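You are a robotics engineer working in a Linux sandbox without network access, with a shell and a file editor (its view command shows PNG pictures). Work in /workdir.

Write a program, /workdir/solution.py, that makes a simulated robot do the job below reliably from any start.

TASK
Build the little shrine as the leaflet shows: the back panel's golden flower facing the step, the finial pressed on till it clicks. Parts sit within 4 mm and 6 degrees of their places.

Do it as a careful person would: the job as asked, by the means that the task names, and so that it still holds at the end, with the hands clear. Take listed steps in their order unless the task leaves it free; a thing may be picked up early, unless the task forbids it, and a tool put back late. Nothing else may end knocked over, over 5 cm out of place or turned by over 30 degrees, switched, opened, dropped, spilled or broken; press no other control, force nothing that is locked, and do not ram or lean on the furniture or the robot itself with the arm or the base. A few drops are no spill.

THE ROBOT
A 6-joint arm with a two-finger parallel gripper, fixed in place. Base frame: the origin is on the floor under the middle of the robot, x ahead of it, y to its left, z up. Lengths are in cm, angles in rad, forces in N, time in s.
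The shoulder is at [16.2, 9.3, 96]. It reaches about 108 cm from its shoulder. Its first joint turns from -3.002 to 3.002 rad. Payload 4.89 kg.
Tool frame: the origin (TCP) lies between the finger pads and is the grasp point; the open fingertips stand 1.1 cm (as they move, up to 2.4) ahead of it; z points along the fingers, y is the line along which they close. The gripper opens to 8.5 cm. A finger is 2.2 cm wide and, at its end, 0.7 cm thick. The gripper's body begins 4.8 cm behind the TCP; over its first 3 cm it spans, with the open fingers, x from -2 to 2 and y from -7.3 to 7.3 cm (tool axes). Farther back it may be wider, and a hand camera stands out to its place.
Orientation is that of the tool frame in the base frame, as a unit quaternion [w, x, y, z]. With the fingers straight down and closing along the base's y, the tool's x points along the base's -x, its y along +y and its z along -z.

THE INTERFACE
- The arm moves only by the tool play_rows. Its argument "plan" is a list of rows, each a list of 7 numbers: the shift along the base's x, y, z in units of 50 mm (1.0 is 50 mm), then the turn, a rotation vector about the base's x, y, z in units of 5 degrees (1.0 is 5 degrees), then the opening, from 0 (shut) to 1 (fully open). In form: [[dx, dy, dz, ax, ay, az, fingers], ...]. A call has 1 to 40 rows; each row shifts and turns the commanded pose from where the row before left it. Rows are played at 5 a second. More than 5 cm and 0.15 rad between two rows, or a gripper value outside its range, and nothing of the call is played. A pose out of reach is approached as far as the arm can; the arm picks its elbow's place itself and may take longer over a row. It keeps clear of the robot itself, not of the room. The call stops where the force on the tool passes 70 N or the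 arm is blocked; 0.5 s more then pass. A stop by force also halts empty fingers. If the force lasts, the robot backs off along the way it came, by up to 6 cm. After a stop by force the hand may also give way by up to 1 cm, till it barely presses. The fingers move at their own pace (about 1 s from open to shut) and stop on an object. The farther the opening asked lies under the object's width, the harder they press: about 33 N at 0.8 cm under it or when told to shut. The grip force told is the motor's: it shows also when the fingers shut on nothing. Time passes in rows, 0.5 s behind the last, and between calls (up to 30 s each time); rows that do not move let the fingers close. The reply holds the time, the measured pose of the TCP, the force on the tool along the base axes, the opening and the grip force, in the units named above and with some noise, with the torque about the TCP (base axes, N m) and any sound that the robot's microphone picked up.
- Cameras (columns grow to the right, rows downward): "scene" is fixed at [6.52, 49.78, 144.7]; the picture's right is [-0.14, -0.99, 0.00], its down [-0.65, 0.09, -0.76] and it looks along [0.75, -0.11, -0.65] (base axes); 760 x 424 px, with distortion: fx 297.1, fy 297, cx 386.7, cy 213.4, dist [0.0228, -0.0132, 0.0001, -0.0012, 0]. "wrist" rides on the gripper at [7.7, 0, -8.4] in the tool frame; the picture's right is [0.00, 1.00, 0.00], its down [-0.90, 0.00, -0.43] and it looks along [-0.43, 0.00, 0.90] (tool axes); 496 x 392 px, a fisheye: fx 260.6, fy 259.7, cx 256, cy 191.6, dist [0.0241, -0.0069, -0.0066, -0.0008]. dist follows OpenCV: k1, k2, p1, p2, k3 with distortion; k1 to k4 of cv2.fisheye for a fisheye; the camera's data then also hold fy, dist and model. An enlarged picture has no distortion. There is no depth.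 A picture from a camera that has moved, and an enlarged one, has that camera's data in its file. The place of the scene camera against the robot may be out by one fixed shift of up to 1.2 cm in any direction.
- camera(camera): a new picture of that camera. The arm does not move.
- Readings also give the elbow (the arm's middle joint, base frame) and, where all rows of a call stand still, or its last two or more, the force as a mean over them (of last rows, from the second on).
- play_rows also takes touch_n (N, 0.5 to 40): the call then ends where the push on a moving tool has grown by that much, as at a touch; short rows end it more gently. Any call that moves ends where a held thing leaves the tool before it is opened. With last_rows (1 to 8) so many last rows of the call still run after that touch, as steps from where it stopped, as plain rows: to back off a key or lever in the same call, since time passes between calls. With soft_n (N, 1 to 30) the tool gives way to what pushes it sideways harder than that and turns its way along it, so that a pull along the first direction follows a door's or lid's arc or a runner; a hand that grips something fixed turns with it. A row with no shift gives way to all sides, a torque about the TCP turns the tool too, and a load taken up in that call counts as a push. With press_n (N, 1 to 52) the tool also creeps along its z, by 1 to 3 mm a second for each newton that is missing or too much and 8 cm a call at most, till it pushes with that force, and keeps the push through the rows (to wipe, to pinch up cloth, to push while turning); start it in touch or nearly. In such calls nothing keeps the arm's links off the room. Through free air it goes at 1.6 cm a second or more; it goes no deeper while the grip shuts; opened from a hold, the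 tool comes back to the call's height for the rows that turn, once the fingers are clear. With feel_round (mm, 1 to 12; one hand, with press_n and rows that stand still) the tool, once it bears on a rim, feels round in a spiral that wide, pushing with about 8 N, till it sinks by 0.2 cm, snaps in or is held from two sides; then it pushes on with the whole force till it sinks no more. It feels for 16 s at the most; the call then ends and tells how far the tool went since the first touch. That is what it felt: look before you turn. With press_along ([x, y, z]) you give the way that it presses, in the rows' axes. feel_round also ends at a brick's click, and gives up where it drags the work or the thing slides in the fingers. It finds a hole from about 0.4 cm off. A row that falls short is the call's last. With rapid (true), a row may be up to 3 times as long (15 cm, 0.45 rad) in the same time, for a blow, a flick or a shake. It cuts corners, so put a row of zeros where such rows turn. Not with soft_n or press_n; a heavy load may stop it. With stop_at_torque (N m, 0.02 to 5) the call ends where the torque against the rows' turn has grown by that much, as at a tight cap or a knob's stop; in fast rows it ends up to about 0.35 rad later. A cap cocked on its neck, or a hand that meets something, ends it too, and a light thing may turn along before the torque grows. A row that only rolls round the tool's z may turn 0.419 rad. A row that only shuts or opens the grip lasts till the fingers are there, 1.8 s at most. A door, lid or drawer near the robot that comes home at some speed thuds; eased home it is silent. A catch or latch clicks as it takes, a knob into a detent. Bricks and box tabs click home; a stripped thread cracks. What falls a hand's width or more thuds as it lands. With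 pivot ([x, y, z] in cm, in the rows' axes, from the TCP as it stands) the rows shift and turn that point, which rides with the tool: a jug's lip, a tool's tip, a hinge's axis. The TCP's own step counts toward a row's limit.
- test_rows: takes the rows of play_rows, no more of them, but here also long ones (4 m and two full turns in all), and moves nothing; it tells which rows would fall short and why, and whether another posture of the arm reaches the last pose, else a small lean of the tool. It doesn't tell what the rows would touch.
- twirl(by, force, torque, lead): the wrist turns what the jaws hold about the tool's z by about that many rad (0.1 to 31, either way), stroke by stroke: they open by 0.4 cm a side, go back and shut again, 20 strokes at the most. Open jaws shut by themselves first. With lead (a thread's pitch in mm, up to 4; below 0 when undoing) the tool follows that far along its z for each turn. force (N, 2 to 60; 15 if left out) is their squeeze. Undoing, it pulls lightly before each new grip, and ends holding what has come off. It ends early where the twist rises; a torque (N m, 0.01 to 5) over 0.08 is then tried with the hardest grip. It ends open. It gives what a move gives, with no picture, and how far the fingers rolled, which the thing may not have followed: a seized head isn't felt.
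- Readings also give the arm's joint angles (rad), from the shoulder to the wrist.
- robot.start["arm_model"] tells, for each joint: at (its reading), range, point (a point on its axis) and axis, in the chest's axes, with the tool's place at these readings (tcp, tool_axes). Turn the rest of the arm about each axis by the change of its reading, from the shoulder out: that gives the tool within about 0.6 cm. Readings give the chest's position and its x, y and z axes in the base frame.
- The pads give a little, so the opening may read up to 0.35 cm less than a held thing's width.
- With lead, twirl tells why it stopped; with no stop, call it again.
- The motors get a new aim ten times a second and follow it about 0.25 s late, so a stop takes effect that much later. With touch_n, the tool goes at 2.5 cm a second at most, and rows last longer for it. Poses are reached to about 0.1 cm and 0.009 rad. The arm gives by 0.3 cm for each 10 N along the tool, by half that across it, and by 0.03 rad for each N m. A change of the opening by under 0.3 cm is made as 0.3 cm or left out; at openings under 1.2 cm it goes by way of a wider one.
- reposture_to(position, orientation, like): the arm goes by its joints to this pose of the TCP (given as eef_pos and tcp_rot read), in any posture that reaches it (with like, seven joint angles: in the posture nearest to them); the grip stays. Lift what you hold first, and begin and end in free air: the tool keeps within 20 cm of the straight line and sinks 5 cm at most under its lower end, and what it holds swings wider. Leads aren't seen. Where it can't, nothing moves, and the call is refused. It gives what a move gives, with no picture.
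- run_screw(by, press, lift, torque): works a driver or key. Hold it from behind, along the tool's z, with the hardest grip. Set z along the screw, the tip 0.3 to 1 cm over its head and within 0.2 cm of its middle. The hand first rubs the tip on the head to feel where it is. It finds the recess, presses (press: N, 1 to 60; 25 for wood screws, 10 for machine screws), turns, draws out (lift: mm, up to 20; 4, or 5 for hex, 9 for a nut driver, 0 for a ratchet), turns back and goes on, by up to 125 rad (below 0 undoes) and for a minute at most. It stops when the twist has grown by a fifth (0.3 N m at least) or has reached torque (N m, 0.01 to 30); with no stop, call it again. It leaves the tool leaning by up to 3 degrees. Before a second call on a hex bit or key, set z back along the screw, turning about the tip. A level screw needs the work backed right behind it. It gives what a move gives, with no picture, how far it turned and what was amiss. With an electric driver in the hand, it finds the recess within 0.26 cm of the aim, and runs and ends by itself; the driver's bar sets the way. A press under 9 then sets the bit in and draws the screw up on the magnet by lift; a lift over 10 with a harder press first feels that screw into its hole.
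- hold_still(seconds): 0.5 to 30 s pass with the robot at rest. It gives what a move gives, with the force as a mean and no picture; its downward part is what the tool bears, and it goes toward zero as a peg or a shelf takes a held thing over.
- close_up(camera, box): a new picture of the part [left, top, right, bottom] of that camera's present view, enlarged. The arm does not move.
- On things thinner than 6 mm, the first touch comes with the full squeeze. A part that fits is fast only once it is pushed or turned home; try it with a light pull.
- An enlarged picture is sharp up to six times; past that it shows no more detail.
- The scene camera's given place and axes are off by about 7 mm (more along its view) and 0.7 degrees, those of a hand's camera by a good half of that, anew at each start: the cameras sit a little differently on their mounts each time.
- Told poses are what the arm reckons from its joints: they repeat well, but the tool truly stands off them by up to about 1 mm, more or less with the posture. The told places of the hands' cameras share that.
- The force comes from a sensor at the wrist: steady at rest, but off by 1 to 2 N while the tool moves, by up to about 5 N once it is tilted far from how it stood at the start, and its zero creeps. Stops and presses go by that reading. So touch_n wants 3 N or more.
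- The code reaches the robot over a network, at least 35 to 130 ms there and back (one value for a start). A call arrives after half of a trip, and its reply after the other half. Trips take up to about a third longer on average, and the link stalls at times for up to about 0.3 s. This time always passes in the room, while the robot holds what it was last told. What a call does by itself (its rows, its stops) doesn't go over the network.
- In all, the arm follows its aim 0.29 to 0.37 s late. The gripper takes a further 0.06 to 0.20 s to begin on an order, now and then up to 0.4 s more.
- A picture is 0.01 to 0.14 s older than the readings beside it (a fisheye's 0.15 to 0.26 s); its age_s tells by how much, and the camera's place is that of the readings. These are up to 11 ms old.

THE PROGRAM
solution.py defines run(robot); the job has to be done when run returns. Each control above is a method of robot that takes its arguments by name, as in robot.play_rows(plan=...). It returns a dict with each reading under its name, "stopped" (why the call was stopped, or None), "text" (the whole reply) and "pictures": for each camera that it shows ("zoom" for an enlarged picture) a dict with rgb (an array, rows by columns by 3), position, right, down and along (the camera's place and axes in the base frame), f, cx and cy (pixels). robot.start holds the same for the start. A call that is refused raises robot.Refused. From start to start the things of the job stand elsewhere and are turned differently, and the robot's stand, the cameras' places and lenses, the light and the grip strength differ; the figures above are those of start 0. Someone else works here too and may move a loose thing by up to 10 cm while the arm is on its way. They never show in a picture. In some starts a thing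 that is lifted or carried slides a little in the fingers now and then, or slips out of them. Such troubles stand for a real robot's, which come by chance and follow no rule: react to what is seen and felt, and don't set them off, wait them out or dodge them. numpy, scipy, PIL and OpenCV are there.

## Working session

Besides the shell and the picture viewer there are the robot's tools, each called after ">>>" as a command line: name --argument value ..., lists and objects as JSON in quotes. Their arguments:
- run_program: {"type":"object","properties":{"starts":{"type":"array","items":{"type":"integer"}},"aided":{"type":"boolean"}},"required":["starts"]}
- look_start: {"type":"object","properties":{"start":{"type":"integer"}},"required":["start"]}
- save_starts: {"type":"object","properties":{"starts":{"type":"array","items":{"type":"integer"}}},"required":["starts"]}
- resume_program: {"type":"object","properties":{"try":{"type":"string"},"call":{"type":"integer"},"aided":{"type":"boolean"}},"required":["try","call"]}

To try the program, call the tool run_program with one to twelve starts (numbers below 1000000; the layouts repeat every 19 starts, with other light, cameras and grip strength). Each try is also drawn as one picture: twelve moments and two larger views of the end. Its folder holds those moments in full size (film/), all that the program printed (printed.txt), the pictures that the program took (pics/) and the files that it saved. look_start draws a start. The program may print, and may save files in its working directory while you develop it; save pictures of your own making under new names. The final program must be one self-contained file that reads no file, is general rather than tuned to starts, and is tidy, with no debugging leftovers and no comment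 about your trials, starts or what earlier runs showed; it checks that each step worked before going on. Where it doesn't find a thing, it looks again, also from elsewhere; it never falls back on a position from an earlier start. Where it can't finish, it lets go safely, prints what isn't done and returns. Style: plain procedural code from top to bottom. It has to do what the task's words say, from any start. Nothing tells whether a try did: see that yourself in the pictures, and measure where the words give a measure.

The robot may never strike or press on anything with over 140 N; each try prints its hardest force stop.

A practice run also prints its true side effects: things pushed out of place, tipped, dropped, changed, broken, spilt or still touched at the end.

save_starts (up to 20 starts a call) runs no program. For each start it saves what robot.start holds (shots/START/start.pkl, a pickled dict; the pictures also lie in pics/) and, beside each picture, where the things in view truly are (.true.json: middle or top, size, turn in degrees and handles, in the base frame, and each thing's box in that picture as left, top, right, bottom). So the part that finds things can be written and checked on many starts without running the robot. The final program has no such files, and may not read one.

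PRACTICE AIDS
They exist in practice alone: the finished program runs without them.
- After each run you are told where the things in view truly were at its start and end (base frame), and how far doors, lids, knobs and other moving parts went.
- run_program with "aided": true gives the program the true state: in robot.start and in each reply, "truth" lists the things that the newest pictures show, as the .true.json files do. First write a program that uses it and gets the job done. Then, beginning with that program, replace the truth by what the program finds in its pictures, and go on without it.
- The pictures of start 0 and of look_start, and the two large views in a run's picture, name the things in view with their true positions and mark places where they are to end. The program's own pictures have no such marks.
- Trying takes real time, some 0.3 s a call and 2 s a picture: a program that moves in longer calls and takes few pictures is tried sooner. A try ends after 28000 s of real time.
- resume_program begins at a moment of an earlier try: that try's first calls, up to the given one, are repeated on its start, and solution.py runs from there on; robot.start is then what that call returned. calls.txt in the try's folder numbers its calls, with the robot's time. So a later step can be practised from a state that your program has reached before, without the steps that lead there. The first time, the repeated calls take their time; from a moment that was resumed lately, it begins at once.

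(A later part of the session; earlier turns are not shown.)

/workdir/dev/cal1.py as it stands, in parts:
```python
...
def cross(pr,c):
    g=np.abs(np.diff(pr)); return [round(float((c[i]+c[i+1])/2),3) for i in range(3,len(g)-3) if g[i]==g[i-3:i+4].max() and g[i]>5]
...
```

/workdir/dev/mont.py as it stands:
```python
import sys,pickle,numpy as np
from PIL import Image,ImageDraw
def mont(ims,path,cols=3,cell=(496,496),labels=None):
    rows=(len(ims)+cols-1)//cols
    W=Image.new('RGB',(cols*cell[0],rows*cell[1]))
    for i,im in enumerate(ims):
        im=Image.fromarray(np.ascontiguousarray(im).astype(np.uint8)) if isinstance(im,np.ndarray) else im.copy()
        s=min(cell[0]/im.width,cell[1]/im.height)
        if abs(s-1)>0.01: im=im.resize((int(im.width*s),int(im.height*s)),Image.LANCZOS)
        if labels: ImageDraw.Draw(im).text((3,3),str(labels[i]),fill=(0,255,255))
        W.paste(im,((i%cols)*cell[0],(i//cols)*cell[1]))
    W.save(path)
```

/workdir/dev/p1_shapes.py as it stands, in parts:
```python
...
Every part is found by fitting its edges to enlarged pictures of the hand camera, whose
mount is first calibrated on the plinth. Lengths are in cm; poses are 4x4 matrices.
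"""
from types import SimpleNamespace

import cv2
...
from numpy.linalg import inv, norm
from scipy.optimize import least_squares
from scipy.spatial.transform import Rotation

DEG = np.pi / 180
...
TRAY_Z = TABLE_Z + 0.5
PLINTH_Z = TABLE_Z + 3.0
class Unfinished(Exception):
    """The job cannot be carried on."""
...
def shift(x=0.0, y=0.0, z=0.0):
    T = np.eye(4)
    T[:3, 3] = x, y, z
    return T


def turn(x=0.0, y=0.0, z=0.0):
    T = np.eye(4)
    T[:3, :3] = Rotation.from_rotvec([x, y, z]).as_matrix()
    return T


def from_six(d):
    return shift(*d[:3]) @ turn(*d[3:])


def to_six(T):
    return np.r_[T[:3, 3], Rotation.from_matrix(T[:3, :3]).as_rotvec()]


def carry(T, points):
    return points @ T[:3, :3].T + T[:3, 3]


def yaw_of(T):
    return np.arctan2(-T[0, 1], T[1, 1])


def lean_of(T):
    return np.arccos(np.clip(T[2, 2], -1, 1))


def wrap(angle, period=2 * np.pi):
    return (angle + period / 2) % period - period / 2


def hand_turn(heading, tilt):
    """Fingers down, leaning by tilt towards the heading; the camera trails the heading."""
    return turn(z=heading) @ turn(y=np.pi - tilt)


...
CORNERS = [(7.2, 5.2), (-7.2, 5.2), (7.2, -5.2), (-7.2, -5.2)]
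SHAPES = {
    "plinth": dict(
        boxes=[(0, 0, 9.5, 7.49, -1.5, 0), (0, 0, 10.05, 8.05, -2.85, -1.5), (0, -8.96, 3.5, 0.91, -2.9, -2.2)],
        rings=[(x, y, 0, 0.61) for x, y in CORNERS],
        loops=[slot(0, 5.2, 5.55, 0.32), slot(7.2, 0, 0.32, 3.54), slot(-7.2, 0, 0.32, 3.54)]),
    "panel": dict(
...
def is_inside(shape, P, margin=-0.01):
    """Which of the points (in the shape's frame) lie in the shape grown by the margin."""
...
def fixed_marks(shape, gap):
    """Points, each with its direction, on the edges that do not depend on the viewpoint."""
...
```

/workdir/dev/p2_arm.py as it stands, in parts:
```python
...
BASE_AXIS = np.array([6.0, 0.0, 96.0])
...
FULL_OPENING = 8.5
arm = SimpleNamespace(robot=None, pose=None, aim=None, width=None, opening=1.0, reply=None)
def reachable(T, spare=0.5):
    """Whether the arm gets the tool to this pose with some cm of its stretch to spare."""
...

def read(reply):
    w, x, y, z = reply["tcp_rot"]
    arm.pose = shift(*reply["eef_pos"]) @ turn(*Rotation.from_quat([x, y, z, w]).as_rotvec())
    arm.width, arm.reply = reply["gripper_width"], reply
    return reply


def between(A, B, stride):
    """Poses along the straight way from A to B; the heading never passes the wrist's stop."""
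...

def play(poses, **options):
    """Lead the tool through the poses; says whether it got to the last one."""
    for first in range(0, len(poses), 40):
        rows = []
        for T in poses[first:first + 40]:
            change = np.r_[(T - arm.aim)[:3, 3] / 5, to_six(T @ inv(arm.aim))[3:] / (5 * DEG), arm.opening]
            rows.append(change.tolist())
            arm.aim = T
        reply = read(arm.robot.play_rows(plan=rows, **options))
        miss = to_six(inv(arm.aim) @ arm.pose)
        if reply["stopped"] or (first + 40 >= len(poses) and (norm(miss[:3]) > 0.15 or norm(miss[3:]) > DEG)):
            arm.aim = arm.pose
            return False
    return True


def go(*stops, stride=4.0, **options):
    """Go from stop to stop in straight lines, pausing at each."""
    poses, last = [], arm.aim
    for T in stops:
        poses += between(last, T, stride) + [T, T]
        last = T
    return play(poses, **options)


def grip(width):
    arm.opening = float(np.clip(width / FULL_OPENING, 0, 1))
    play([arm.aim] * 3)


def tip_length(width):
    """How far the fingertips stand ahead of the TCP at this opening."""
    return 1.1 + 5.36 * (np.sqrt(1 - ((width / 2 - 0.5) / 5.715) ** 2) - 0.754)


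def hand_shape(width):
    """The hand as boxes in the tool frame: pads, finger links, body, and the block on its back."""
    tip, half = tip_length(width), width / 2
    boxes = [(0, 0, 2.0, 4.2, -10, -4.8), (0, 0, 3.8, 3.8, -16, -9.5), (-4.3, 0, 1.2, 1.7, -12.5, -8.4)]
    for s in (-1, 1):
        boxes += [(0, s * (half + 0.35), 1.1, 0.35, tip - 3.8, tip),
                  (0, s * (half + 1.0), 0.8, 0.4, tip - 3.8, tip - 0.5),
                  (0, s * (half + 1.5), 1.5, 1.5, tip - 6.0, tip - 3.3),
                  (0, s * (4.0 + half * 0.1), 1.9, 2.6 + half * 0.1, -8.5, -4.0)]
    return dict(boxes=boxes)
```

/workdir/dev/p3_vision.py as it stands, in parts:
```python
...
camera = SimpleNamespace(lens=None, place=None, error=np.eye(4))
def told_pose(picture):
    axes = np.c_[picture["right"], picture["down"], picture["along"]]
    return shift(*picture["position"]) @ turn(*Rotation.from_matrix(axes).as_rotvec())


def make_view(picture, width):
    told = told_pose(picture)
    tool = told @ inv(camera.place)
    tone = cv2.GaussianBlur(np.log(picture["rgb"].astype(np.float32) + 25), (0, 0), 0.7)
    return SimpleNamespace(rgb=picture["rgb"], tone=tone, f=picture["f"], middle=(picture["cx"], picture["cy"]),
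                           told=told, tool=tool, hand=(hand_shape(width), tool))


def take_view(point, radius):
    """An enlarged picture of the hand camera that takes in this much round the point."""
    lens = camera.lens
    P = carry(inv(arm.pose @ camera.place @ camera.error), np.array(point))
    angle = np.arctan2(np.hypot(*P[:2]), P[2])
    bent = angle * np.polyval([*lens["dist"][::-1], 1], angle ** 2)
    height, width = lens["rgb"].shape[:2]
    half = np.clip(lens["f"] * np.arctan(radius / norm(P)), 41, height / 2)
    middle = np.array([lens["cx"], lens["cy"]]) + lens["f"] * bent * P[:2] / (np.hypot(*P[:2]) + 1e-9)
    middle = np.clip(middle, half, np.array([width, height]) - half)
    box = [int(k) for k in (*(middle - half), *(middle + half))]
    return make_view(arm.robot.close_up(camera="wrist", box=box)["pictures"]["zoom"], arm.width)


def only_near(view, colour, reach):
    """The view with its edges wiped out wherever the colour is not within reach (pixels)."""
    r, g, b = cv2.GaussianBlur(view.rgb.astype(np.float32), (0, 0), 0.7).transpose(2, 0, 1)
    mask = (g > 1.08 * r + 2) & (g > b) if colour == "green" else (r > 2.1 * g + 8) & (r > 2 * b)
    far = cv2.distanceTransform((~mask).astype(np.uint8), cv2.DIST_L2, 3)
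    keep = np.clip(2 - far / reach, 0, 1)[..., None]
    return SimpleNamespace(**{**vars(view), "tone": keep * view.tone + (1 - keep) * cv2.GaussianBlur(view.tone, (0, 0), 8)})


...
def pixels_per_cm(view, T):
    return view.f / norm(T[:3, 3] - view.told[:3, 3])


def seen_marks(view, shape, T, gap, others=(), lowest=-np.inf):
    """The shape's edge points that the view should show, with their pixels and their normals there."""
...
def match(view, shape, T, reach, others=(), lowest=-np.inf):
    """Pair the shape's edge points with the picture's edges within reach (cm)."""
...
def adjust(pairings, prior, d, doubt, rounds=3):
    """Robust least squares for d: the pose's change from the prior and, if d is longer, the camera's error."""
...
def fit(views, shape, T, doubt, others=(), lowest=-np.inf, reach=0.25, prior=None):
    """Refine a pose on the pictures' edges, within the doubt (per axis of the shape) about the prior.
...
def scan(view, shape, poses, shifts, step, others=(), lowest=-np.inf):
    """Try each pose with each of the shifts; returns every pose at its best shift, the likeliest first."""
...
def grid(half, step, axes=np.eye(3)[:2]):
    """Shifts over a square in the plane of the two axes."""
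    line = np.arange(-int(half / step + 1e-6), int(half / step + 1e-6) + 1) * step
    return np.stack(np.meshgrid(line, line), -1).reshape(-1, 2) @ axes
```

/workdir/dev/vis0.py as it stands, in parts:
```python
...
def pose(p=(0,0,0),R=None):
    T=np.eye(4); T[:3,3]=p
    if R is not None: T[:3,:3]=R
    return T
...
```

```bash
cd /workdir; python - <<'E'
s=open('dev/p1_shapes.py').read()
s=s.replace('from types import SimpleNamespace\n','from functools import lru_cache\nfrom types import SimpleNamespace\n').replace('from scipy.optimize import least_squares\n','')
open('dev/p1_shapes.py','w').write(s)
s=open('dev/p2_arm.py').read()
s=s.replace('''def read(reply):''','''def within_reach(T):
    """The pose, drawn towards the middle of the arm's range as far as that is needed."""
    way = T[:2, 3] - BASE_AXIS[:2]
    way *= 60 / norm(way) - 1
    for share in np.linspace(0, 1, 60):
        if reachable(shift(*share * way) @ T):
            return shift(*share * way) @ T
    return T


def read(reply):''')
a=s.index('def play('); b=s.index('def tip_length')
s=s[:a]+'''def play(poses, **options):
    """Lead the tool through the poses; says whether it got to the last one."""
    for first in range(0, len(poses), 40):
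        rows = []
        for T in poses[first:first + 40]:
            change = np.r_[(T - arm.aim)[:3, 3] / 5, to_six(T @ inv(arm.aim))[3:] / (5 * DEG), arm.opening]
            rows.append(change.tolist())
            arm.aim = T
        reply = read(arm.robot.play_rows(plan=rows, **options))
        miss = to_six(inv(arm.aim) @ arm.pose)
        if reply["stopped"] or norm(miss[:3]) > 0.4 or norm(miss[3:]) > 2 * DEG:
            arm.aim = arm.pose
            return False
    return True


def path(*stops, stride=4.0):
    """Poses from stop to stop in straight lines, with a pause at each."""
    poses, last = [], arm.aim
    for T in stops:
        if not np.allclose(last, T):
            poses += between(last, T, stride) + [T, T]
        last = T
    return poses


def go(*stops, stride=4.0, **options):
    return play(path(*stops, stride=stride), **options)


def settle(T, point=np.zeros(3)):
    """Nudge the tool till it stands at the pose, and above all this point of it where the pose puts it."""
    for _ in range(4):
        twist = to_six(T @ inv(arm.pose))[3:]
        twist *= norm(twist) > 0.45 * DEG
        miss = carry(T, point) - carry(arm.pose, point) - np.cross(twist, arm.pose[:3, :3] @ point)
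        if not twist.any() and abs(miss @ T[:3, :3]).max() < 0.06:
            break
        go(shift(*arm.aim[:3, 3] + miss) @ turn(*twist) @ shift(*-arm.aim[:3, 3]) @ arm.aim)


def grip(width):
    arm.opening = float(np.clip(width / FULL_OPENING, 0, 1))
    play([arm.aim] * 3)


'''+s[b:]
a=s.index('def hand_shape')
s=s[:a]+'''@lru_cache
def hand_shape(width, with_camera=False):
    """The hand as boxes in the tool frame: body, the block on its back, camera, pads and finger links."""
    tip, half = tip_length(width), width / 2
    boxes = [(0, 0, 2.0, 4.2, -10, -4.8), (0, 0, 3.8, 3.8, -16, -9.5), (-4.3, 0, 1.2, 1.7, -12.5, -8.4)]
    if with_camera:
        boxes.append((7.0, 0, 3.4, 1.8, -12, -7.5))
    for s in (-1, 1):
        boxes += [(0, s * (half + 0.35), 1.1, 0.35, tip - 3.8, tip),
                  (0, s * (half + 1.0), 0.8, 0.4, tip - 3.8, tip - 0.5),
                  (0, s * (half + 1.5), 1.5, 1.5, tip - 6.0, tip - 3.3),
                  (0, s * (4.0 + half * 0.1), 1.9, 2.6 + half * 0.1, -8.5, -4.0)]
    return dict(boxes=boxes)


'''
open('dev/p2_arm.py','w').write(s)
s=open('dev/p3_vision.py').read()
s=s.replace('hand=(hand_shape(width), tool)','hand=(hand_shape(round(width, 1)), tool)')
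open('dev/p3_vision.py','w').write(s)
E
cat > dev/p4_job.py <<'E'
# ---------------------------------------------------------------- the things on the table
# turns: how many ways round a part looks alike (0: any); rest: the height of its foot in the tray;
# racked: how much of it the rack hides; grip: height and width of the place to hold it by;
# holds: (heading, tilt) of the hand on it, best first; depth: how far it goes in or on;
# aside: how far in front of its seat it has to hang for the camera to see past it.

def part(count, turns, grip, holds, depth, aside=0.0, colour=None, rest=TRAY_Z, racked=-1.0):
    return SimpleNamespace(**locals())


ALONG = [(heading, tilt) for tilt in (15, 25, 5, 35) for heading in (0, 180)]
FROM_FRONT = [(-90, -tilt) for tilt in (45, 50, 55)]
PARTS = {
    "plinth": part(1, 1, None, None, None, rest=PLINTH_Z, racked=-4),
    "roof": part(1, 2, (3.15, 5.6), FROM_FRONT, 1.8, aside=18),
    "panel": part(1, 1, (8.3, 0.6), ALONG, 1.2, colour="red", racked=1.25),
    "pillar": part(4, 0, (10.2, 2.2), [(0, tilt) for tilt in (20, 30, 40, 5)], 1.2, rest=TRAY_Z + 0.2, racked=1.25),
    "rail": part(2, 2, (3.4, 0.6), ALONG, 1.2, colour="green", racked=1.25),
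    "tier": part(1, 4, (1.8, 4.6), FROM_FRONT, 0.9, aside=5.5),
    "dome": part(1, 0, (1.8, 4.1), FROM_FRONT, 1.0, aside=5),
    "finial": part(1, 0, (2.0, 1.9), FROM_FRONT, 0.8, aside=3),
}
STEPS = [("panel", "plinth", shift(0, 5.2, -1.2)),
         *[("rail", "plinth", shift(x, 0, -1.2) @ turn(z=90 * DEG)) for x in (7.2, -7.2)],
         *[("pillar", "plinth", shift(x, y, -1.2)) for x, y in CORNERS],
         ("roof", "plinth", shift(z=9.5)), ("tier", "roof", shift(z=3.3)),
         ("dome", "tier", shift(z=1.9)), ("finial", "dome", shift(z=2.6))]
STANDING = np.array([1, 1, 0.05, 0.004, 0.004, 0.1])
FOUND = 0.58

things = []
load = SimpleNamespace(thing=None, hold=None)


class Thing:
    def __init__(self, kind, pose, placed=False):
        self.kind, self.shape, self.pose, self.placed = kind, SHAPES[kind], pose, placed


def placed(kind):
    return next(k for k in things if k.placed and k.kind == kind)


def others_than(thing, view):
    """The shapes that may hide this thing."""
    others = [(k.shape, k.pose) for k in things if k is not thing and norm((k.pose - thing.pose)[:2, 3]) < 20]
    return others + [(load.thing.shape, view.tool @ load.hold)] * (load.thing not in (None, thing))


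def overlap(a, A, b, B, margin):
    """Whether two shapes come closer to each other than the margin."""
    return norm((A - B)[:3, 3]) < 34 and (
        is_inside(a, carry(inv(A) @ B, fixed_marks(b, 0.5)[:, :3]), margin).any()
        or is_inside(b, carry(inv(B) @ A, fixed_marks(a, 0.5)[:, :3]), margin).any())


def is_free(T, width, margin, but=None):
    hand = hand_shape(round(width, 1), True)
    return not any(overlap(hand, T, k.shape, k.pose, margin) for k in things if k is not but)


def is_clear(T, margin):
    """Whether the hand and its load keep the margin from every thing and from the trays."""
    bodies = [(hand_shape(round(arm.width, 1), True), T)]
    if load.thing:
        bodies.append((load.thing.shape, T @ load.hold))
    return all(carry(A, fixed_marks(a, 0.5)[:, :3])[:, 2].min() > TRAY_Z + 2 * margin
               and not any(overlap(a, A, k.shape, k.pose, margin) for k in things) for a, A in bodies)


def travel(T):
    """Rise as far as the things between call for, cross over and come down at the pose."""
    start = arm.aim
    for height in np.arange(min(start[2, 3], T[2, 3]), 116, 2):
        stops = [within_reach(shift(z=max(0, height - A[2, 3])) @ A) for A in (start, T)] + [T]
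        poses = [within_reach(A) for A in path(*stops, stride=2.0)[:-3]] + [T] * 3
        if all(is_clear(A, min(1.5, 0.4 * min(norm((A - end)[:3, 3]) for end in (start, T)) - 0.3)) for A in poses):
            break
    poses = [within_reach(A) for A in path(*stops, stride=3.0 if load.thing else 4.0)[:-3]] + [T] * 3
    return play([B for A, C in zip([start] + poses, poses) for B in between(A, C, 4.9)])


def look_at(point, radius, distance, swing=0, tilt=10):
    """Bring the camera to this distance from the point, swung round it by some degrees, and look."""
    heading = np.arctan2(point[1], point[0] - BASE_AXIS[0]) + swing * DEG
    R = hand_turn(heading, tilt * DEG)
    sight = hand_turn(heading, (tilt + 16) * DEG)[:3, 2]
    travel(within_reach(shift(*point - distance * sight - carry(R, camera.place[:3, 3])) @ R))
    return take_view(point, radius)


def detect(view, kind, middle, half, known):
    """Things of this kind that stand in the square round the middle and are not among the known."""
    spec, shape = PARTS[kind], SHAPES[kind]
    cell, step = (12, 0.5 if kind == "plinth" else 0.4) if spec.turns else (3, 0.25)
    yaws = np.arange(0, 360 / spec.turns, 6) * DEG if spec.turns else [0]
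    poses = [shift(middle[0] + x, middle[1] + y, spec.rest) @ turn(z=a) for x, y, _ in grid(half, cell) for a in yaws]
    if spec.colour:
        view = only_near(view, spec.colour, 0.45 * pixels_per_cm(view, poses[len(poses) // 2]))
    doubt = STANDING if known else [1, 1, 0.7, 0.01, 0.01, 0.1]
    guesses = scan(view, shape, poses, grid(cell / 2, step), step, lowest=spec.racked)[:6 + 3 * spec.count]
    fits = [fit([view], shape, T, doubt, lowest=spec.racked, reach=step + 0.1) for T in guesses]
    found = []
    for T, quality in sorted(fits, key=lambda k: -k[1]):
        if quality > FOUND and not any(norm((T - k.pose)[:2, 3]) < 3 or overlap(shape, T, k.shape, k.pose, 0)
                                       for k in known + found):
            found.append(Thing(kind, T))
    return found[:spec.count - sum(k.kind == kind for k in known)]


def best_fit(view, thing, span, swing, doubt, lowest=-np.inf):
    """Search the view for a standing thing, up to span cm and swing degrees off its last known pose."""
    step, others = 0.15 if span < 3 else 0.3, others_than(thing, view)
    yaws = np.arange(-swing, swing + 1, 3) * DEG if PARTS[thing.kind].turns else [0]
    cell = min(span * 2, 1.2 if len(yaws) == 1 else 8)
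    poses = [shift(*k) @ thing.pose @ turn(z=a) for k in grid(span, cell) for a in yaws]
    guesses = [thing.pose] + scan(view, thing.shape, poses, grid(cell / 2, step), step, others, lowest)[:3]
    return max((fit([view], thing.shape, T, doubt, others, lowest, 0.2) for T in guesses), key=lambda k: k[1])


def calibrate(plinth):
    """Work out the camera's error and the plinth's pose from three sides; says whether they agree."""
    pairings = []
    for swing, tilt in ((-140, -36), (-50, 12), (40, 17)):
        view = look_at(plinth.pose[:3, 3], 14, 30, swing, tilt)
        fits = [best_fit(view, Thing("plinth", plinth.pose @ turn(z=a)), 2.4, 3, [1, 1, 0.7, 0.01, 0.01, 0.1])
                for a in (0, np.pi)]
        plinth.pose, quality = max(fits, key=lambda k: k[1])
        if quality < FOUND:
            return False
        pairings.append(match(view, plinth.shape, plinth.pose, 0))
    level = shift(*plinth.pose[:2, 3], PLINTH_Z) @ turn(z=yaw_of(plinth.pose))
    d = adjust(pairings, level, np.zeros(12), [2, 2, 0.02, 0.001, 0.001, 0.1, 0.5, 0.5, 0.5, 0.01, 0.01, 0.01], 14)
    plinth.pose, camera.error = level @ from_six(d[:6]), from_six(d[6:])
    return all(match(k.view, plinth.shape, plinth.pose, 0).hits.mean() > 0.8 * k.hits.mean() for k in pairings)


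def find_plinth():
    for spot in [(75, 0), (60, 35), (60, -35), (50, 0)] * 2:
        camera.error = np.eye(4)
        for plinth in detect(look_at(np.array([*spot, PLINTH_Z]), 36, 52), "plinth", spot, 24, []):
            if calibrate(plinth):
                plinth.placed = True
                things.append(plinth)
                return
    raise Unfinished("the plinth is not to be found")


def survey(middle, swing=0):
    """Take stock anew of the loose parts round this point."""
    view = look_at(np.array([*middle[:2], TRAY_Z + 3]), 22, 44, swing)
    things[:] = [k for k in things if k.placed or norm(k.pose[:2, 3] - middle[:2]) > 18]
    for kind, spec in PARTS.items():
        if sum(k.kind == kind for k in things) < spec.count:
            things.extend(detect(view, kind, middle, 15, things))


def loose_parts(kind):
    """The loose parts of this kind; where none is known, the table is searched all round the plinth."""
    spots = [(-26, 0), (27, 0), (-26, -14), (27, -14), (0, -20), (-42, -4), (42, -4)]
    for swing, spot in [(swing, spot) for swing in (0, -35, 35) for spot in spots]:
        loose = [k for k in things if k.kind == kind and not k.placed]
        if loose:
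            return loose
        survey(carry(placed("plinth").pose, np.array([*spot, 0])), swing)
    raise Unfinished(f"no {kind} is to be found")


# ---------------------------------------------------------------- picking and placing

def plan_hold(thing, goal):
    """A hold that works both where the thing stands and at its goal: the thing's pose, as turned
    for that hold, the tool in the thing's frame, and the goal's turn."""
    spec = PARTS[thing.kind]
    height, width = spec.grip
    if spec.turns:
        starts = [thing.pose @ turn(z=k * 2 * np.pi / spec.turns) for k in range(spec.turns)]
        ends = [turn(z=k * 2 * np.pi / spec.turns) for k in range(spec.turns)]
    else:
        ends = [turn(z=a * DEG) for a in (0, 15, -15, 30, -30, 45, 60, 90)]
        starts = [thing.pose @ turn(z=yaw_of(goal @ k) - yaw_of(thing.pose)) for k in ends]
    for offset in (0, 0.25 * width, 0.4 * width) if spec.turns and width > 1 else (0,):
        for heading, tilt in spec.holds:
            grasp = shift(0, -offset, height) @ hand_turn(heading * DEG, tilt * DEG) @ shift(z=1.1 - tip_length(width))

            def works(pose, ways, but):
                T = pose @ grasp
                return (abs(wrap(yaw_of(T) - (-135 if tilt < 0 else 0) * DEG)) < 80 * DEG
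                        and all(reachable(k @ T) for k in (np.eye(4), shift(z=2.5)))
                        and all(is_free(T @ shift(z=-k), width + 1.0, 0.15, but) for k in ways))
            start = next((k for k in starts if works(k, (0, 3, 6), thing)), None)
            end = next((k for k in ends if works(goal @ k, (0, 3), thing)), None)
            if start is not None and end is not None:
                return start, grasp, end
    return None


def pick(thing, grasp):
    """Look at the thing from close by, take it and lift it out; says whether it is in the hand."""
    spec = PARTS[thing.kind]
    width = spec.grip[1]
    middle = np.array([0, 0, 0.6 * spec.grip[0]])
    arm.opening = (width + 1.6) / FULL_OPENING
    for _ in range(3):
        travel(within_reach(thing.pose @ grasp @ shift(z=-7)))
        view = take_view(carry(thing.pose, middle), size_of(thing) + 1)
        before = thing.pose
        thing.pose, quality = best_fit(view, thing, 1.2, 6, STANDING, spec.racked)
        if quality < FOUND - 0.1:
            survey(before[:3, 3])
            return False
        if norm((thing.pose - before)[:3, 3]) < 0.5:
            break
    T = thing.pose @ grasp
    arm.aim = arm.pose
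    if not (go(T @ shift(z=-4)) and go(T, stride=0.5, touch_n=8)):
        go(T @ shift(z=-7))
        return False
    settle(T)
    hold = inv(arm.pose) @ thing.pose
    grip(0)
    if abs(arm.width - width + 0.1) > 0.35:
        grip(width + 1.6)
        go(T @ shift(z=-7))
        return False
    things.remove(thing)
    load.thing, load.hold = thing, shift(y=-hold[1, 3]) @ hold
    go(shift(z=2.5) @ arm.aim, stride=0.5)
    return True


def size_of(thing):
    marks = fixed_marks(thing.shape, 0.5)[:, :3]
    return norm(np.ptp(marks, axis=0)) / 2


def measure_hold():
    """Fit the held part anew in the fingers; returns how well the picture confirms it."""
    thing = load.thing
    T = arm.pose @ load.hold
    view = take_view(carry(T, np.array([0, 0, 0.4 * PARTS[thing.kind].grip[0]])), size_of(thing))
    T = view.tool @ load.hold
    across = abs(view.tool[:3, 1] @ T[:3, :3]) > 0.7
    doubt = np.r_[0.1, 0.1, 0.05, np.where(across, 0.02, 0.01)]
    T, quality = fit([view], thing.shape, T, doubt, reach=0.2)
    load.hold = inv(view.tool) @ T
    return quality


def measure_support(support):
    """Fit the plinth or the topmost part anew, and move all that is built along with it."""
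    view = take_view(support.pose[:3, 3], size_of(support))
    T, quality = best_fit(view, support, 0.6, 0, STANDING)
    change = T @ inv(support.pose)
    for k in things:
        if k.placed:
            k.pose = change @ k.pose
    return quality


def place(support, seat):
    """Set the held part on its seat and let go of it; says whether it went home."""
    spec = PARTS[load.thing.kind]

    def tool_for(height, aside=0.0):
        T = shift(z=height) @ support.pose @ seat @ inv(load.hold)
        return shift(*aside * hand_turn(yaw_of(T), 0)[:3, 0] * -1) @ T

    for attempt in range(4):
        if spec.aside:
            travel(within_reach(tool_for(spec.depth + 1.2, spec.aside)))
            measure_support(support)
        travel(tool_for(spec.depth + 0.8))
        measure_hold()
        if not spec.aside:
            measure_support(support)
        foot = load.hold[:3, 3]
        arm.aim = arm.pose
        go(tool_for(spec.depth + 0.3))
        settle(tool_for(spec.depth + 0.3), foot)
        go(shift(z=-spec.depth - 0.6) @ arm.aim, stride=0.1, touch_n=5)
        if (arm.pose - tool_for(0))[2, 3] < 0.2:
            break
        go(shift(z=spec.depth) @ arm.aim, stride=0.5)
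    else:
        return False
    thing, load.thing = load.thing, None
    thing.pose, thing.placed = support.pose @ seat, True
    things.append(thing)
    grip(spec.grip[1] + 1.0)
    go(arm.aim @ shift(z=-6), stride=1.0)
    return True


def build(kind, support, seat):
    for attempt in range(5):
        goal = support.pose @ seat
        for thing in sorted(loose_parts(kind), key=lambda k: (inv(placed("plinth").pose) @ k.pose)[0, 3]):
            plan = plan_hold(thing, goal)
            if plan:
                break
        else:
            raise Unfinished(f"there is no way to take the {kind}")
        thing.pose, grasp, end = plan
        if pick(thing, grasp):
            if place(support, seat @ end):
                return
            raise Unfinished(f"the {kind} does not go home")
    raise Unfinished(f"the {kind} cannot be picked up")


def run(robot):
    arm.robot = robot
    read(robot.start)
    arm.aim = arm.pose
    camera.lens = robot.start["pictures"]["wrist"]
    camera.place = inv(arm.pose) @ told_pose(camera.lens)
    try:
        find_plinth()
        for side in (-26, 27):
            survey(carry(placed("plinth").pose, np.array([side, 0, 0])))
        for kind, support, seat in STEPS:
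            build(kind, placed(support), seat)
    except Unfinished as why:
        print("Not done:", why)
E
cat > dev/debug.py <<'E'


# ---- debug
import pickle, traceback, time
np.set_printoptions(precision=2, suppress=True, linewidth=170)
LOG = open('log.txt', 'w'); SHOTS = []; VIEWS = []
def log(*a):
    print('[%5.1f]' % (arm.reply['time'] if arm.reply else 0), *a, file=LOG, flush=True)
def six(T): 
    d = to_six(T); return '(%.2f %.2f %.2f|%.1f %.1f %.1f)' % (*d[:3], *d[3:] / DEG)
def overlay(view, items, label):
    im = view.rgb.copy()
    for shape, T, others in items:
        P, at, n = seen_marks(view, shape, T, float(2 ** np.round(np.log2(7 / pixels_per_cm(view, T)))), others)
        for u, v in at: cv2.circle(im, (int(round(u * 16)), int(round(v * 16))), 9, (0, 255, 255), -1, cv2.LINE_AA, 4)
    cv2.putText(im, '%d %s' % (len(SHOTS), label), (4, 16), 0, .55, (255, 255, 255), 2)
    cv2.imwrite('o%03d.jpg' % len(SHOTS), im[..., ::-1], [1, 92]); SHOTS.append(label)
    return len(SHOTS) - 1
def keep(view, **k):
    VIEWS.append(dict(rgb=view.rgb, f=view.f, middle=view.middle, told=view.told, tool=view.tool, width=arm.width, error=camera.error,
        things=[(t.kind, t.pose, t.placed) for t in things], load=(load.thing.kind, load.hold) if load.thing else None, shot=len(SHOTS) - 1, **k))
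LAST = [None]
def wrapf(name):
    def deco(g):
        f = globals()[name]; globals()[name] = lambda *a, **k: g(f, *a, **k)
    return deco
@wrapf('take_view')
def _(f, *a): LAST[0] = f(*a); return LAST[0]
@wrapf('play')
def _(f, poses, **k):
    ok = f(poses, **k)
    if poses and (not ok or k): log('   play', k, ok, 'miss', six(inv(poses[-1]) @ arm.pose), 'F', np.array(arm.reply['contact_force']), arm.reply['stopped'], [l for l in arm.reply if 'sound' in l or 'reach' in l], arm.reply.get('sound', ''))
    elif 'sound' in arm.reply['text']: log('   sound', arm.reply['text'][-150:])
    return ok
@wrapf('settle')
def _(f, T, point=np.zeros(3)):
    t = arm.reply['time']; f(T, point); log('   settle', (carry(T, point) - carry(arm.pose, point)) @ T[:3, :3], to_six(inv(T) @ arm.pose)[3:] / DEG, '%.1fs' % (arm.reply['time'] - t))
@wrapf('grip')
def _(f, w): f(w); log('   grip', w, arm.width, arm.reply['grip_force'], 'F', np.array(arm.reply['contact_force']))
@wrapf('best_fit')
def _(f, view, thing, span, *a):
    T, q = f(view, thing, span, *a)
    if things:
        n = overlay(view, [(thing.shape, T, others_than(thing, view))], '%s %.2f' % (thing.kind, q)); keep(view, what='fit', kind=thing.kind, T=T, before=thing.pose)
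        log('  #%d fit' % n, thing.kind, 'q %.2f' % q, six(inv(thing.pose) @ T))
    return T, q
@wrapf('measure_hold')
def _(f, *a):
    h = load.hold; q = f(*a); v = LAST[0]
    n = overlay(v, [(load.thing.shape, v.tool @ load.hold, ())], 'hold %s' % q); keep(v, what='hold', kind=load.thing.kind, T=v.tool @ load.hold, before=v.tool @ h)
    log('  #%d hold' % n, np.round(q, 2), six(inv(h) @ load.hold), arm.width); return q
@wrapf('calibrate')
def _(f, p): ok = f(p); log('calibrate', ok, six(p.pose), six(camera.error)); return ok
@wrapf('survey')
def _(f, *a):
    f(*a); n = overlay(LAST[0], [(t.shape, t.pose, ()) for t in things], 'survey'); keep(LAST[0], what='survey', at=a[0])
    log('#%d survey' % n, ' '.join('%s(%.1f,%.1f)' % (t.kind, *t.pose[:2, 3]) for t in things if not t.placed))
@wrapf('plan_hold')
def _(f, t, g):
    r = f(t, g); log('plan', t.kind, r and ('yaw %.0f lean %.0f off %.1f end %.0f' % (yaw_of(r[0] @ r[1]) / DEG, 180 - lean_of(r[1]) / DEG, r[1][1, 3], yaw_of(r[2]) / DEG))); return r
@wrapf('run')
def _(f, robot):
    try: f(robot)
    except Exception: print(traceback.format_exc()[-900:])
    log('end', time.process_time()); pickle.dump(VIEWS, open('views.pkl', 'wb'))
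E
cat > dev/build.sh <<'E'
cd /workdir; cat dev/p1_shapes.py dev/p2_arm.py dev/p3_vision.py > solution.py; printf '\n\n' >> solution.py; cat dev/p4_job.py "$@" >> solution.py; python -m py_compile solution.py; rm -rf __pycache__
E
cat > dev/show.py <<'E'
import sys,glob; sys.path.insert(0,'/workdir/dev')
from mont import *
d=sorted(glob.glob('/workdir/runs/'+sys.argv[1]))[-1]; n=[int(k) for k in sys.argv[2:]]
c=496 if len(n)<=6 else 400
mont([Image.open(f'{d}/o{k:03d}.jpg') for k in n],'/tmp/a.png',cols=min(len(n),3 if len(n)<=6 else 4),cell=(c,c))
E
sh dev/build.sh dev/debug.py
```

```text
(no output)
```

>>> run_program --starts '[7]'

```text
start 7: the program ran to its end; ended at 12 s after 4 calls; force stops 0; side effects: none; picture: runs/007_start7/film.png
truly, at the start (base frame, cm): shrine plinth middle [76.4, 14.9, 75.5], turned -38.0 degrees; shrine pillar middle [51.3, 37.5, 80.9], turned -52.0 degrees; shrine pillar middle [54.1, 34.0, 80.9], turned -52.0 degrees; shrine pillar middle [56.8, 30.4, 80.9], turned -52.0 degrees; shrine pillar middle [59.6, 26.9, 80.9], turned -52.0 degrees; green side rail middle [46.3, 30.2, 76.9], turned 38.0 degrees; green side rail middle [51.2, 23.8, 76.9], turned 38.0 degrees; painted back panel middle [61.8, 37.1, 79.4], turned -52.0 degrees; shrine roof middle [96.8, 0.8, 76.6], turned -45.0 degrees; square tower tier middle [83.2, -4.0, 75.9], turned -45.0 degrees; ribbed tower dome middle [88.0, -8.8, 76.2], turned -45.0 degrees; small tower finial middle [92.2, -13.0, 76.3], turned -45.0 degrees
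truly, at the end (base frame, cm): shrine plinth middle [76.4, 14.9, 75.5], turned -38.0 degrees; shrine pillar middle [51.3, 37.5, 80.9], turned -52.0 degrees; shrine pillar middle [54.1, 34.0, 80.9], turned -52.0 degrees; shrine pillar middle [56.8, 30.4, 80.9], turned -52.0 degrees; shrine pillar middle [59.6, 26.9, 80.9], turned -52.0 degrees; green side rail middle [46.3, 30.2, 76.9], turned 38.0 degrees; green side rail middle [51.2, 23.8, 76.9], turned 38.0 degrees; painted back panel middle [61.8, 37.1, 79.4], turned -52.0 degrees; shrine roof middle [96.8, 0.8, 76.6], turned -45.0 degrees; square tower tier middle [83.2, -4.0, 75.9], turned -45.0 degrees; ribbed tower dome middle [88.0, -8.8, 76.2], turned -45.0 degrees; small tower finial middle [92.2, -13.0, 76.3], turned -45.0 degrees; shrine roof tray middle [93.4, -2.6, 74.6], turned -45.0 degrees; shrine pillar tray middle [54.3, 31.3, 74.9], turned -52.0 degrees; little shrine leaflet middle [92.7, 36.4, 87.3], turned -50.0 degrees
linth.pose @ turn(z=a)), 2.4, 3, [1, 1, 0.7, 0.01, 0.01, 0.1])
            ~~~~~~~~^^^^^^^^^^^^^^^^^^^^^^^^^^^^^^^^^^^^^^^^^^^^^^^^^^^^^^^^^^^^^^^^^^^^^^^^^^^^^^^^^^^^^^
  File "solution.py", line 853, in <lambda>
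    f = globals()[name]; globals()[name] = lambda *a, **k: g(f, *a, **k)
                                                           ~^^^^^^^^^^^^
  File "solution.py", line 870, in _
    T, q = f(view, thing, span, *a)
           ~^^^^^^^^^^^^^^^^^^^^^^^
  File "solution.py", line 616, in best_fit
    step, others = 0.15 if span < 3 else 0.3, others_than(thing, view)
                                              ~~~~~~~~~~~^^^^^^^^^^^^^
  File "solution.py", line 550, in others_than
    return others + [(load.thing.shape, view.tool @ load.hold)] * (load.thing not in (None, thing))
                      ^^^^^^^^^^^^^^^^
AttributeError: 'NoneType' object has no attribute 'shape'
```

```bash
cd /workdir; python - <<'E'
s=open('dev/p4_job.py').read()
s=s.replace('''    return others + [(load.thing.shape, view.tool @ load.hold)] * (load.thing not in (None, thing))
''','''    return others + [(load.thing.shape, view.tool @ load.hold)] if load.thing else others
''')
open('dev/p4_job.py','w').write(s)
E
sh dev/build.sh dev/debug.py
```

```text
(no output)
```

>>> run_program --starts '[7]'

```text
start 7: the program ran to its end; ended at 26 s after 10 calls; force stops 0; side effects: none; picture: runs/008_start7/film.png
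truly, at the start (base frame, cm): shrine plinth middle [76.4, 14.9, 75.5], turned -38.0 degrees; shrine pillar middle [51.3, 37.5, 80.9], turned -52.0 degrees; shrine pillar middle [54.1, 34.0, 80.9], turned -52.0 degrees; shrine pillar middle [56.8, 30.4, 80.9], turned -52.0 degrees; shrine pillar middle [59.6, 26.9, 80.9], turned -52.0 degrees; green side rail middle [46.3, 30.2, 76.9], turned 38.0 degrees; green side rail middle [51.2, 23.8, 76.9], turned 38.0 degrees; painted back panel middle [61.8, 37.1, 79.4], turned -52.0 degrees; shrine roof middle [96.8, 0.8, 76.6], turned -45.0 degrees; square tower tier middle [83.2, -4.0, 75.9], turned -45.0 degrees; ribbed tower dome middle [88.0, -8.8, 76.2], turned -45.0 degrees; small tower finial middle [92.2, -13.0, 76.3], turned -45.0 degrees
truly, at the end (base frame, cm): shrine plinth middle [76.4, 14.9, 75.5], turned -38.0 degrees; shrine pillar middle [51.3, 37.5, 80.9], turned -52.0 degrees; shrine pillar middle [54.1, 34.0, 80.9], turned -52.0 degrees; shrine pillar middle [56.8, 30.4, 80.9], turned -52.0 degrees; shrine pillar middle [59.6, 26.9, 80.9], turned -52.0 degrees; green side rail middle [46.3, 30.2, 76.9], turned 38.0 degrees; green side rail middle [51.2, 23.8, 76.9], turned 38.0 degrees; painted back panel middle [61.8, 37.1, 79.4], turned -52.0 degrees; shrine roof middle [96.8, 0.8, 76.6], turned -45.0 degrees; square tower tier middle [83.2, -4.0, 75.9], turned -45.0 degrees; ribbed tower dome middle [88.0, -8.8, 76.2], turned -45.0 degrees; small tower finial middle [92.2, -13.0, 76.3], turned -45.0 degrees; shrine pillar tray middle [54.3, 31.3, 74.9], turned -52.0 degrees
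", line 604, in detect
    guesses = scan(view, shape, poses, grid(cell / 2, step), step, lowest=spec.racked)[:6 + 3 * spec.count]
              ~~~~^^^^^^^^^^^^^^^^^^^^^^^^^^^^^^^^^^^^^^^^^^^^^^^^^^^^^^^^^^^^^^^^^^^^
  File "solution.py", line 478, in scan
    maps = edge_maps(view, max(1, 0.6 * step * pixels_per_cm(view, poses[0])))
  File "solution.py", line 463, in edge_maps
    gx, gy = (cv2.Sobel(view.tone, cv2.CV_32F, *k) / 8 for k in ((1, 0), (0, 1)))
    ^^^^^^
  File "solution.py", line 463, in <genexpr>
    gx, gy = (cv2.Sobel(view.tone, cv2.CV_32F, *k) / 8 for k in ((1, 0), (0, 1)))
              ~~~~~~~~~^^^^^^^^^^^^^^^^^^^^^^^^^^^
cv2.error: OpenCV(4.12.0) /io/opencv/modules/imgproc/src/filter.simd.hpp:3096: error: (-213:The function/feature is not implemented) Unsupported combination of buffer format (=22), and destination format (=21) in function 'getLinearColumnFilter'
```

```bash
cd /workdir; cat $(ls -d runs/* | tail -1)/log.txt
```

```text
[ 22.0] calibrate True (76.98 15.59 76.97|-0.1 0.1 -38.3) (-0.25 0.19 -0.32|0.0 0.2 -0.3)
[ 25.7] end 8.163726258
```

```bash
cd /workdir; python - <<'E'
s=open('dev/p3_vision.py').read()
s=s.replace("np.clip(2 - far / reach, 0, 1)","np.clip(2 - far / float(reach), 0, 1)")
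open('dev/p3_vision.py','w').write(s)
s=open('dev/debug.py').read()
s=s.replace("print(traceback.format_exc()[-900:])","log(traceback.format_exc()[-1500:]); print('EXC')")
open('dev/debug.py','w').write(s)
E
sh dev/build.sh dev/debug.py
```

```text
(no output)
```

>>> run_program --starts '[7]'

```text
start 7: the program ran to its end; ended at 206 s after 114 calls; force stops 0; side effects: shrine rail is still touched; picture: runs/009_start7/film.png
truly, at the start (base frame, cm): shrine plinth middle [76.4, 14.9, 75.5], turned -38.0 degrees; shrine pillar middle [51.3, 37.5, 80.9], turned -52.0 degrees; shrine pillar middle [54.1, 34.0, 80.9], turned -52.0 degrees; shrine pillar middle [56.8, 30.4, 80.9], turned -52.0 degrees; shrine pillar middle [59.6, 26.9, 80.9], turned -52.0 degrees; green side rail middle [46.3, 30.2, 76.9], turned 38.0 degrees; green side rail middle [51.2, 23.8, 76.9], turned 38.0 degrees; painted back panel middle [61.8, 37.1, 79.4], turned -52.0 degrees; shrine roof middle [96.8, 0.8, 76.6], turned -45.0 degrees; square tower tier middle [83.2, -4.0, 75.9], turned -45.0 degrees; ribbed tower dome middle [88.0, -8.8, 76.2], turned -45.0 degrees; small tower finial middle [92.2, -13.0, 76.3], turned -45.0 degrees
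truly, at the end (base frame, cm): shrine plinth middle [76.4, 14.9, 75.5], turned -38.0 degrees; shrine pillar middle [51.3, 37.5, 80.9], turned -52.0 degrees; shrine pillar middle [54.1, 34.0, 80.9], turned -52.0 degrees; shrine pillar middle [56.8, 30.4, 80.9], turned -52.0 degrees; shrine pillar middle [59.6, 26.9, 80.9], turned -52.0 degrees; green side rail middle [82.7, 11.1, 78.0], turned 52.0 degrees; green side rail middle [71.4, 19.9, 80.4], turned 52.0 degrees; painted back panel middle [80.2, 19.7, 80.5], turned -38.0 degrees; shrine roof middle [96.8, 0.8, 76.6], turned -45.0 degrees; square tower tier middle [83.2, -4.0, 75.9], turned -45.0 degrees; ribbed tower dome middle [88.0, -8.8, 76.2], turned -45.0 degrees; small tower finial middle [92.2, -13.0, 76.3], turned -45.0 degrees; shrine pillar tray middle [54.3, 31.3, 74.9], turned -52.0 degrees; little shrine leaflet middle [92.7, 36.4, 87.3], turned -50.0 degrees; shrine roof tray middle [93.4, -2.6, 74.6], turned -45.0 degrees
Not done: the rail does not go home
```

```bash
cd /workdir; cat $(ls -d runs/* | tail -1)/log.txt
```

```text
[ 21.6] calibrate True (76.96 15.57 77.01|-0.1 0.1 -38.2) (-0.28 0.21 -0.37|0.0 0.3 -0.4)
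[ 25.2] #0 survey panel(61.8,37.2) pillar(56.8,30.4) pillar(54.0,34.0) pillar(59.5,26.8) pillar(51.2,37.5) rail(46.2,30.1) finial(65.0,28.8)
[ 34.5] #1 survey panel(61.8,37.2) pillar(56.8,30.4) pillar(54.0,34.0) pillar(59.5,26.8) pillar(51.2,37.5) rail(46.2,30.1) finial(65.0,28.8) roof(96.7,0.8) tier(83.2,-4.0) dome(87.9,-8.8)
[ 34.5] plan panel yaw -52 lean 15 off 0.0 end -0
[ 41.2]   #2 fit panel q 0.71 (-0.01 -0.23 0.13|-0.3 0.4 0.0)
[ 45.6]    play {'touch_n': 8} True miss (0.01 -0.06 -0.00|0.0 -0.1 -0.0) F [-0.4  1.2  0.6] None [] 
[ 47.0]    settle [-0.    0.05  0.01] [ 0.02 -0.09 -0.  ] 1.4s
[ 49.0]    grip 0 0.61 40.2 F [-0.7  1.1  0.5]
[ 55.4]   #3 hold 0.79 (0.10 0.04 -0.06|0.1 -0.5 0.8) 0.61
[ 55.4]   #4 fit plinth q 0.74 (-0.09 -0.02 0.06|0.4 0.3 0.0)
[ 57.1]    settle [-0.04 -0.03 -0.01] [-0.04  0.12 -0.28] 0.0s
[ 59.8]    play {'touch_n': 5} False miss (-0.30 0.07 -1.18|0.0 0.2 -0.2) F [-0.5  1.   1.6] stopped in row 11: the force on the tool changed by as much as was asked; the commanded pose now lies on the row's line, as far along as the tool got [] 
[ 63.0]   #5 hold 0.81 (-0.02 -0.04 0.07|0.2 -0.1 -0.6) 0.61
[ 63.0]   #6 fit plinth q 0.75 (0.00 0.01 0.01|0.2 0.0 0.0)
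[ 67.4]    settle [0.04 0.06 0.05] [-0.01  0.07 -0.08] 2.7s
[ 72.2]    play {'touch_n': 5} True miss (-0.05 0.07 -0.02|0.1 -0.1 -0.1) F [0.3 1.  0.8] None [] 
[ 74.0]    grip 1.6 1.6 0.0 F [-0.8  1.   0.6]
[ 76.4] plan rail yaw 38 lean 15 off 0.0 end -0
[ 81.0]   #7 fit rail q 0.93 (0.02 -0.04 -0.00|0.8 0.1 -0.0)
[ 85.5]    play {'touch_n': 8} True miss (0.03 0.01 -0.03|0.2 0.1 -0.2) F [-0.5  0.3  0.2] None [] 
[ 85.5]    settle [-0.03 -0.01  0.03] [ 0.22  0.07 -0.23] 0.0s
[ 87.5]    grip 0 0.61 40.3 F [-0.7  0.5  0.3]
[100.6]   #8 hold 0.94 (0.09 -0.03 0.07|-0.1 -1.4 0.7) 0.61
[100.6]   #9 fit plinth q 0.80 (0.13 -0.06 -0.09|-0.7 -0.2 0.0)
[103.7]    settle [-0.03  0.05  0.03] [-0.15  0.16  0.06] 1.4s
[105.9]    play {'touch_n': 5} False miss (-0.39 0.00 -1.41|-0.3 0.5 -0.4) F [0.  0.6 0.7] stopped in row 8: the force on the tool changed by as much as was asked; the commanded pose now lies on the row's line, as far along as the tool got [] 
[109.1]   #10 hold 0.95 (-0.01 0.01 0.04|0.1 -0.2 0.0) 0.61
[109.1]   #11 fit plinth q 0.80 (0.02 0.01 0.04|-0.0 -0.1 -0.1)
[114.9]    settle [ 0.05  0.01 -0.05] [-0.1   0.11 -0.12] 4.1s
[117.2]    play {'touch_n': 5} False miss (-0.36 0.05 -1.26|-0.0 0.0 -0.1) F [0.5 2.  0.1] stopped in row 8: the force on the tool changed by as much as was asked; the commanded pose now lies on the row's line, as far along as the tool got [] 
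[120.3]   #12 hold 0.94 (-0.00 -0.01 0.02|-0.0 -0.1 -0.0) 0.61
[120.3]   #13 fit plinth q 0.83 (-0.00 -0.00 0.01|0.1 -0.1 -0.1)
[122.0]    settle [ 0.01 -0.01 -0.03] [ 0.18 -0.15  0.17] 0.0s
[124.0]    play {'touch_n': 5} False miss (-0.35 0.08 -1.39|0.0 -0.1 0.2) F [-1.3  0.7 -0.5] stopped in row 7: the force on the tool changed by as much as was asked; the commanded pose now lies on the row's line, as far along as the tool got [] 
[127.1]   #14 hold 0.94 (-0.01 0.01 0.02|0.1 -0.0 0.0) 0.61
[127.1]   #15 fit plinth q 0.81 (0.01 -0.00 -0.02|-0.0 0.0 0.1)
[134.3]    settle [ 0.09  0.   -0.  ] [ 0.02 -0.23 -0.27] 5.5s
[138.7]    play {'touch_n': 5} False miss (-0.05 0.04 -0.24|0.0 -0.1 -0.2) F [-0.9  0.5  0.5] stopped in row 19: the force on the tool changed by as much as was asked; the commanded pose now lies on the row's line, as far along as the tool got [] 
[140.5]    grip 1.6 1.6 0.0 F [-0.5 -0.3 -0.1]
[146.5] #16 survey roof(96.7,0.8) tier(83.2,-4.0) dome(87.9,-8.8) pillar(54.1,34.0) pillar(56.8,30.4) pillar(59.6,26.8) pillar(51.3,37.6) rail(51.2,23.7)
[146.5] plan rail yaw 37 lean 15 off 0.0 end -0
[150.6]   #17 fit rail q 0.94 (-0.06 -0.02 0.04|0.1 0.2 1.0)
[155.1]    play {'touch_n': 8} True miss (0.04 -0.02 -0.01|0.2 0.3 0.0) F [-0.2  0.1  0.5] None [] 
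[155.1]    settle [-0.04  0.02  0.01] [0.18 0.32 0.04] 0.0s
[157.1]    grip 0 0.61 39.8 F [-0.5  0.4  0.3]
[167.9]   #18 hold 0.91 (0.10 -0.05 0.04|0.0 -0.6 0.1) 0.61
[167.9]   #19 fit plinth q 0.79 (0.01 0.03 0.01|0.2 0.6 0.2)
[171.0]    settle [ 0.04 -0.05  0.03] [-0.01 -0.   -0.13] 1.4s
[173.3]    play {'touch_n': 5} False miss (-0.38 -0.03 -1.34|-0.0 -0.0 -0.1) F [0.3 0.2 1. ] stopped in row 9: the force on the tool changed by as much as was asked; the commanded pose now lies on the row's line, as far along as the tool got [] 
[176.5]   #20 hold 0.95 (-0.01 0.02 0.04|0.0 -0.2 0.3) 0.61
[176.5]   #21 fit plinth q 0.77 (0.02 0.01 0.01|0.1 -0.0 -0.0)
[180.9]    settle [-0.01 -0.04 -0.05] [-0.   -0.22  0.03] 2.8s
[183.2]    play {'touch_n': 5} False miss (-0.37 0.09 -1.32|0.1 -0.1 0.1) F [-0.5  0.3 -0.4] stopped in row 9: the force on the tool changed by as much as was asked; the commanded pose now lies on the row's line, as far along as the tool got [] 
[186.4]   #22 hold 0.95 (-0.01 0.01 0.03|0.1 -0.3 0.0) 0.61
[186.4]   #23 fit plinth q 0.75 (0.01 -0.02 0.01|0.0 0.1 0.2)
[189.5]    settle [-0.06  0.04 -0.02] [-0.2   0.32 -0.06] 1.4s
[191.5]    play {'touch_n': 5} False miss (-0.40 -0.00 -1.52|-0.2 0.5 0.2) F [ 0.  -0.1  0.8] stopped in row 7: the force on the tool changed by as much as was asked; the commanded pose now lies on the row's line, as far along as the tool got [] 
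[194.7]   #24 hold 0.92 (0.01 -0.02 -0.01|-0.1 0.1 -0.3) 0.61
[194.7]   #25 fit plinth q 0.75 (0.02 -0.00 0.01|0.0 0.1 -0.1)
[201.9]    settle [-0.01 -0.04  0.02] [0.04 0.14 0.04] 5.6s
[204.3]    play {'touch_n': 5} False miss (-0.31 0.07 -1.17|0.0 -0.4 0.1) F [-0.6  0.2 -0.5] stopped in row 9: the force on the tool changed by as much as was asked; the commanded pose now lies on the row's line, as far along as the tool got [] 
[206.1] end 19.450460742
```

```bash
cd /workdir; python dev/show.py '009*' 0 1 5 6 22 23
```

```text
(no output)
```

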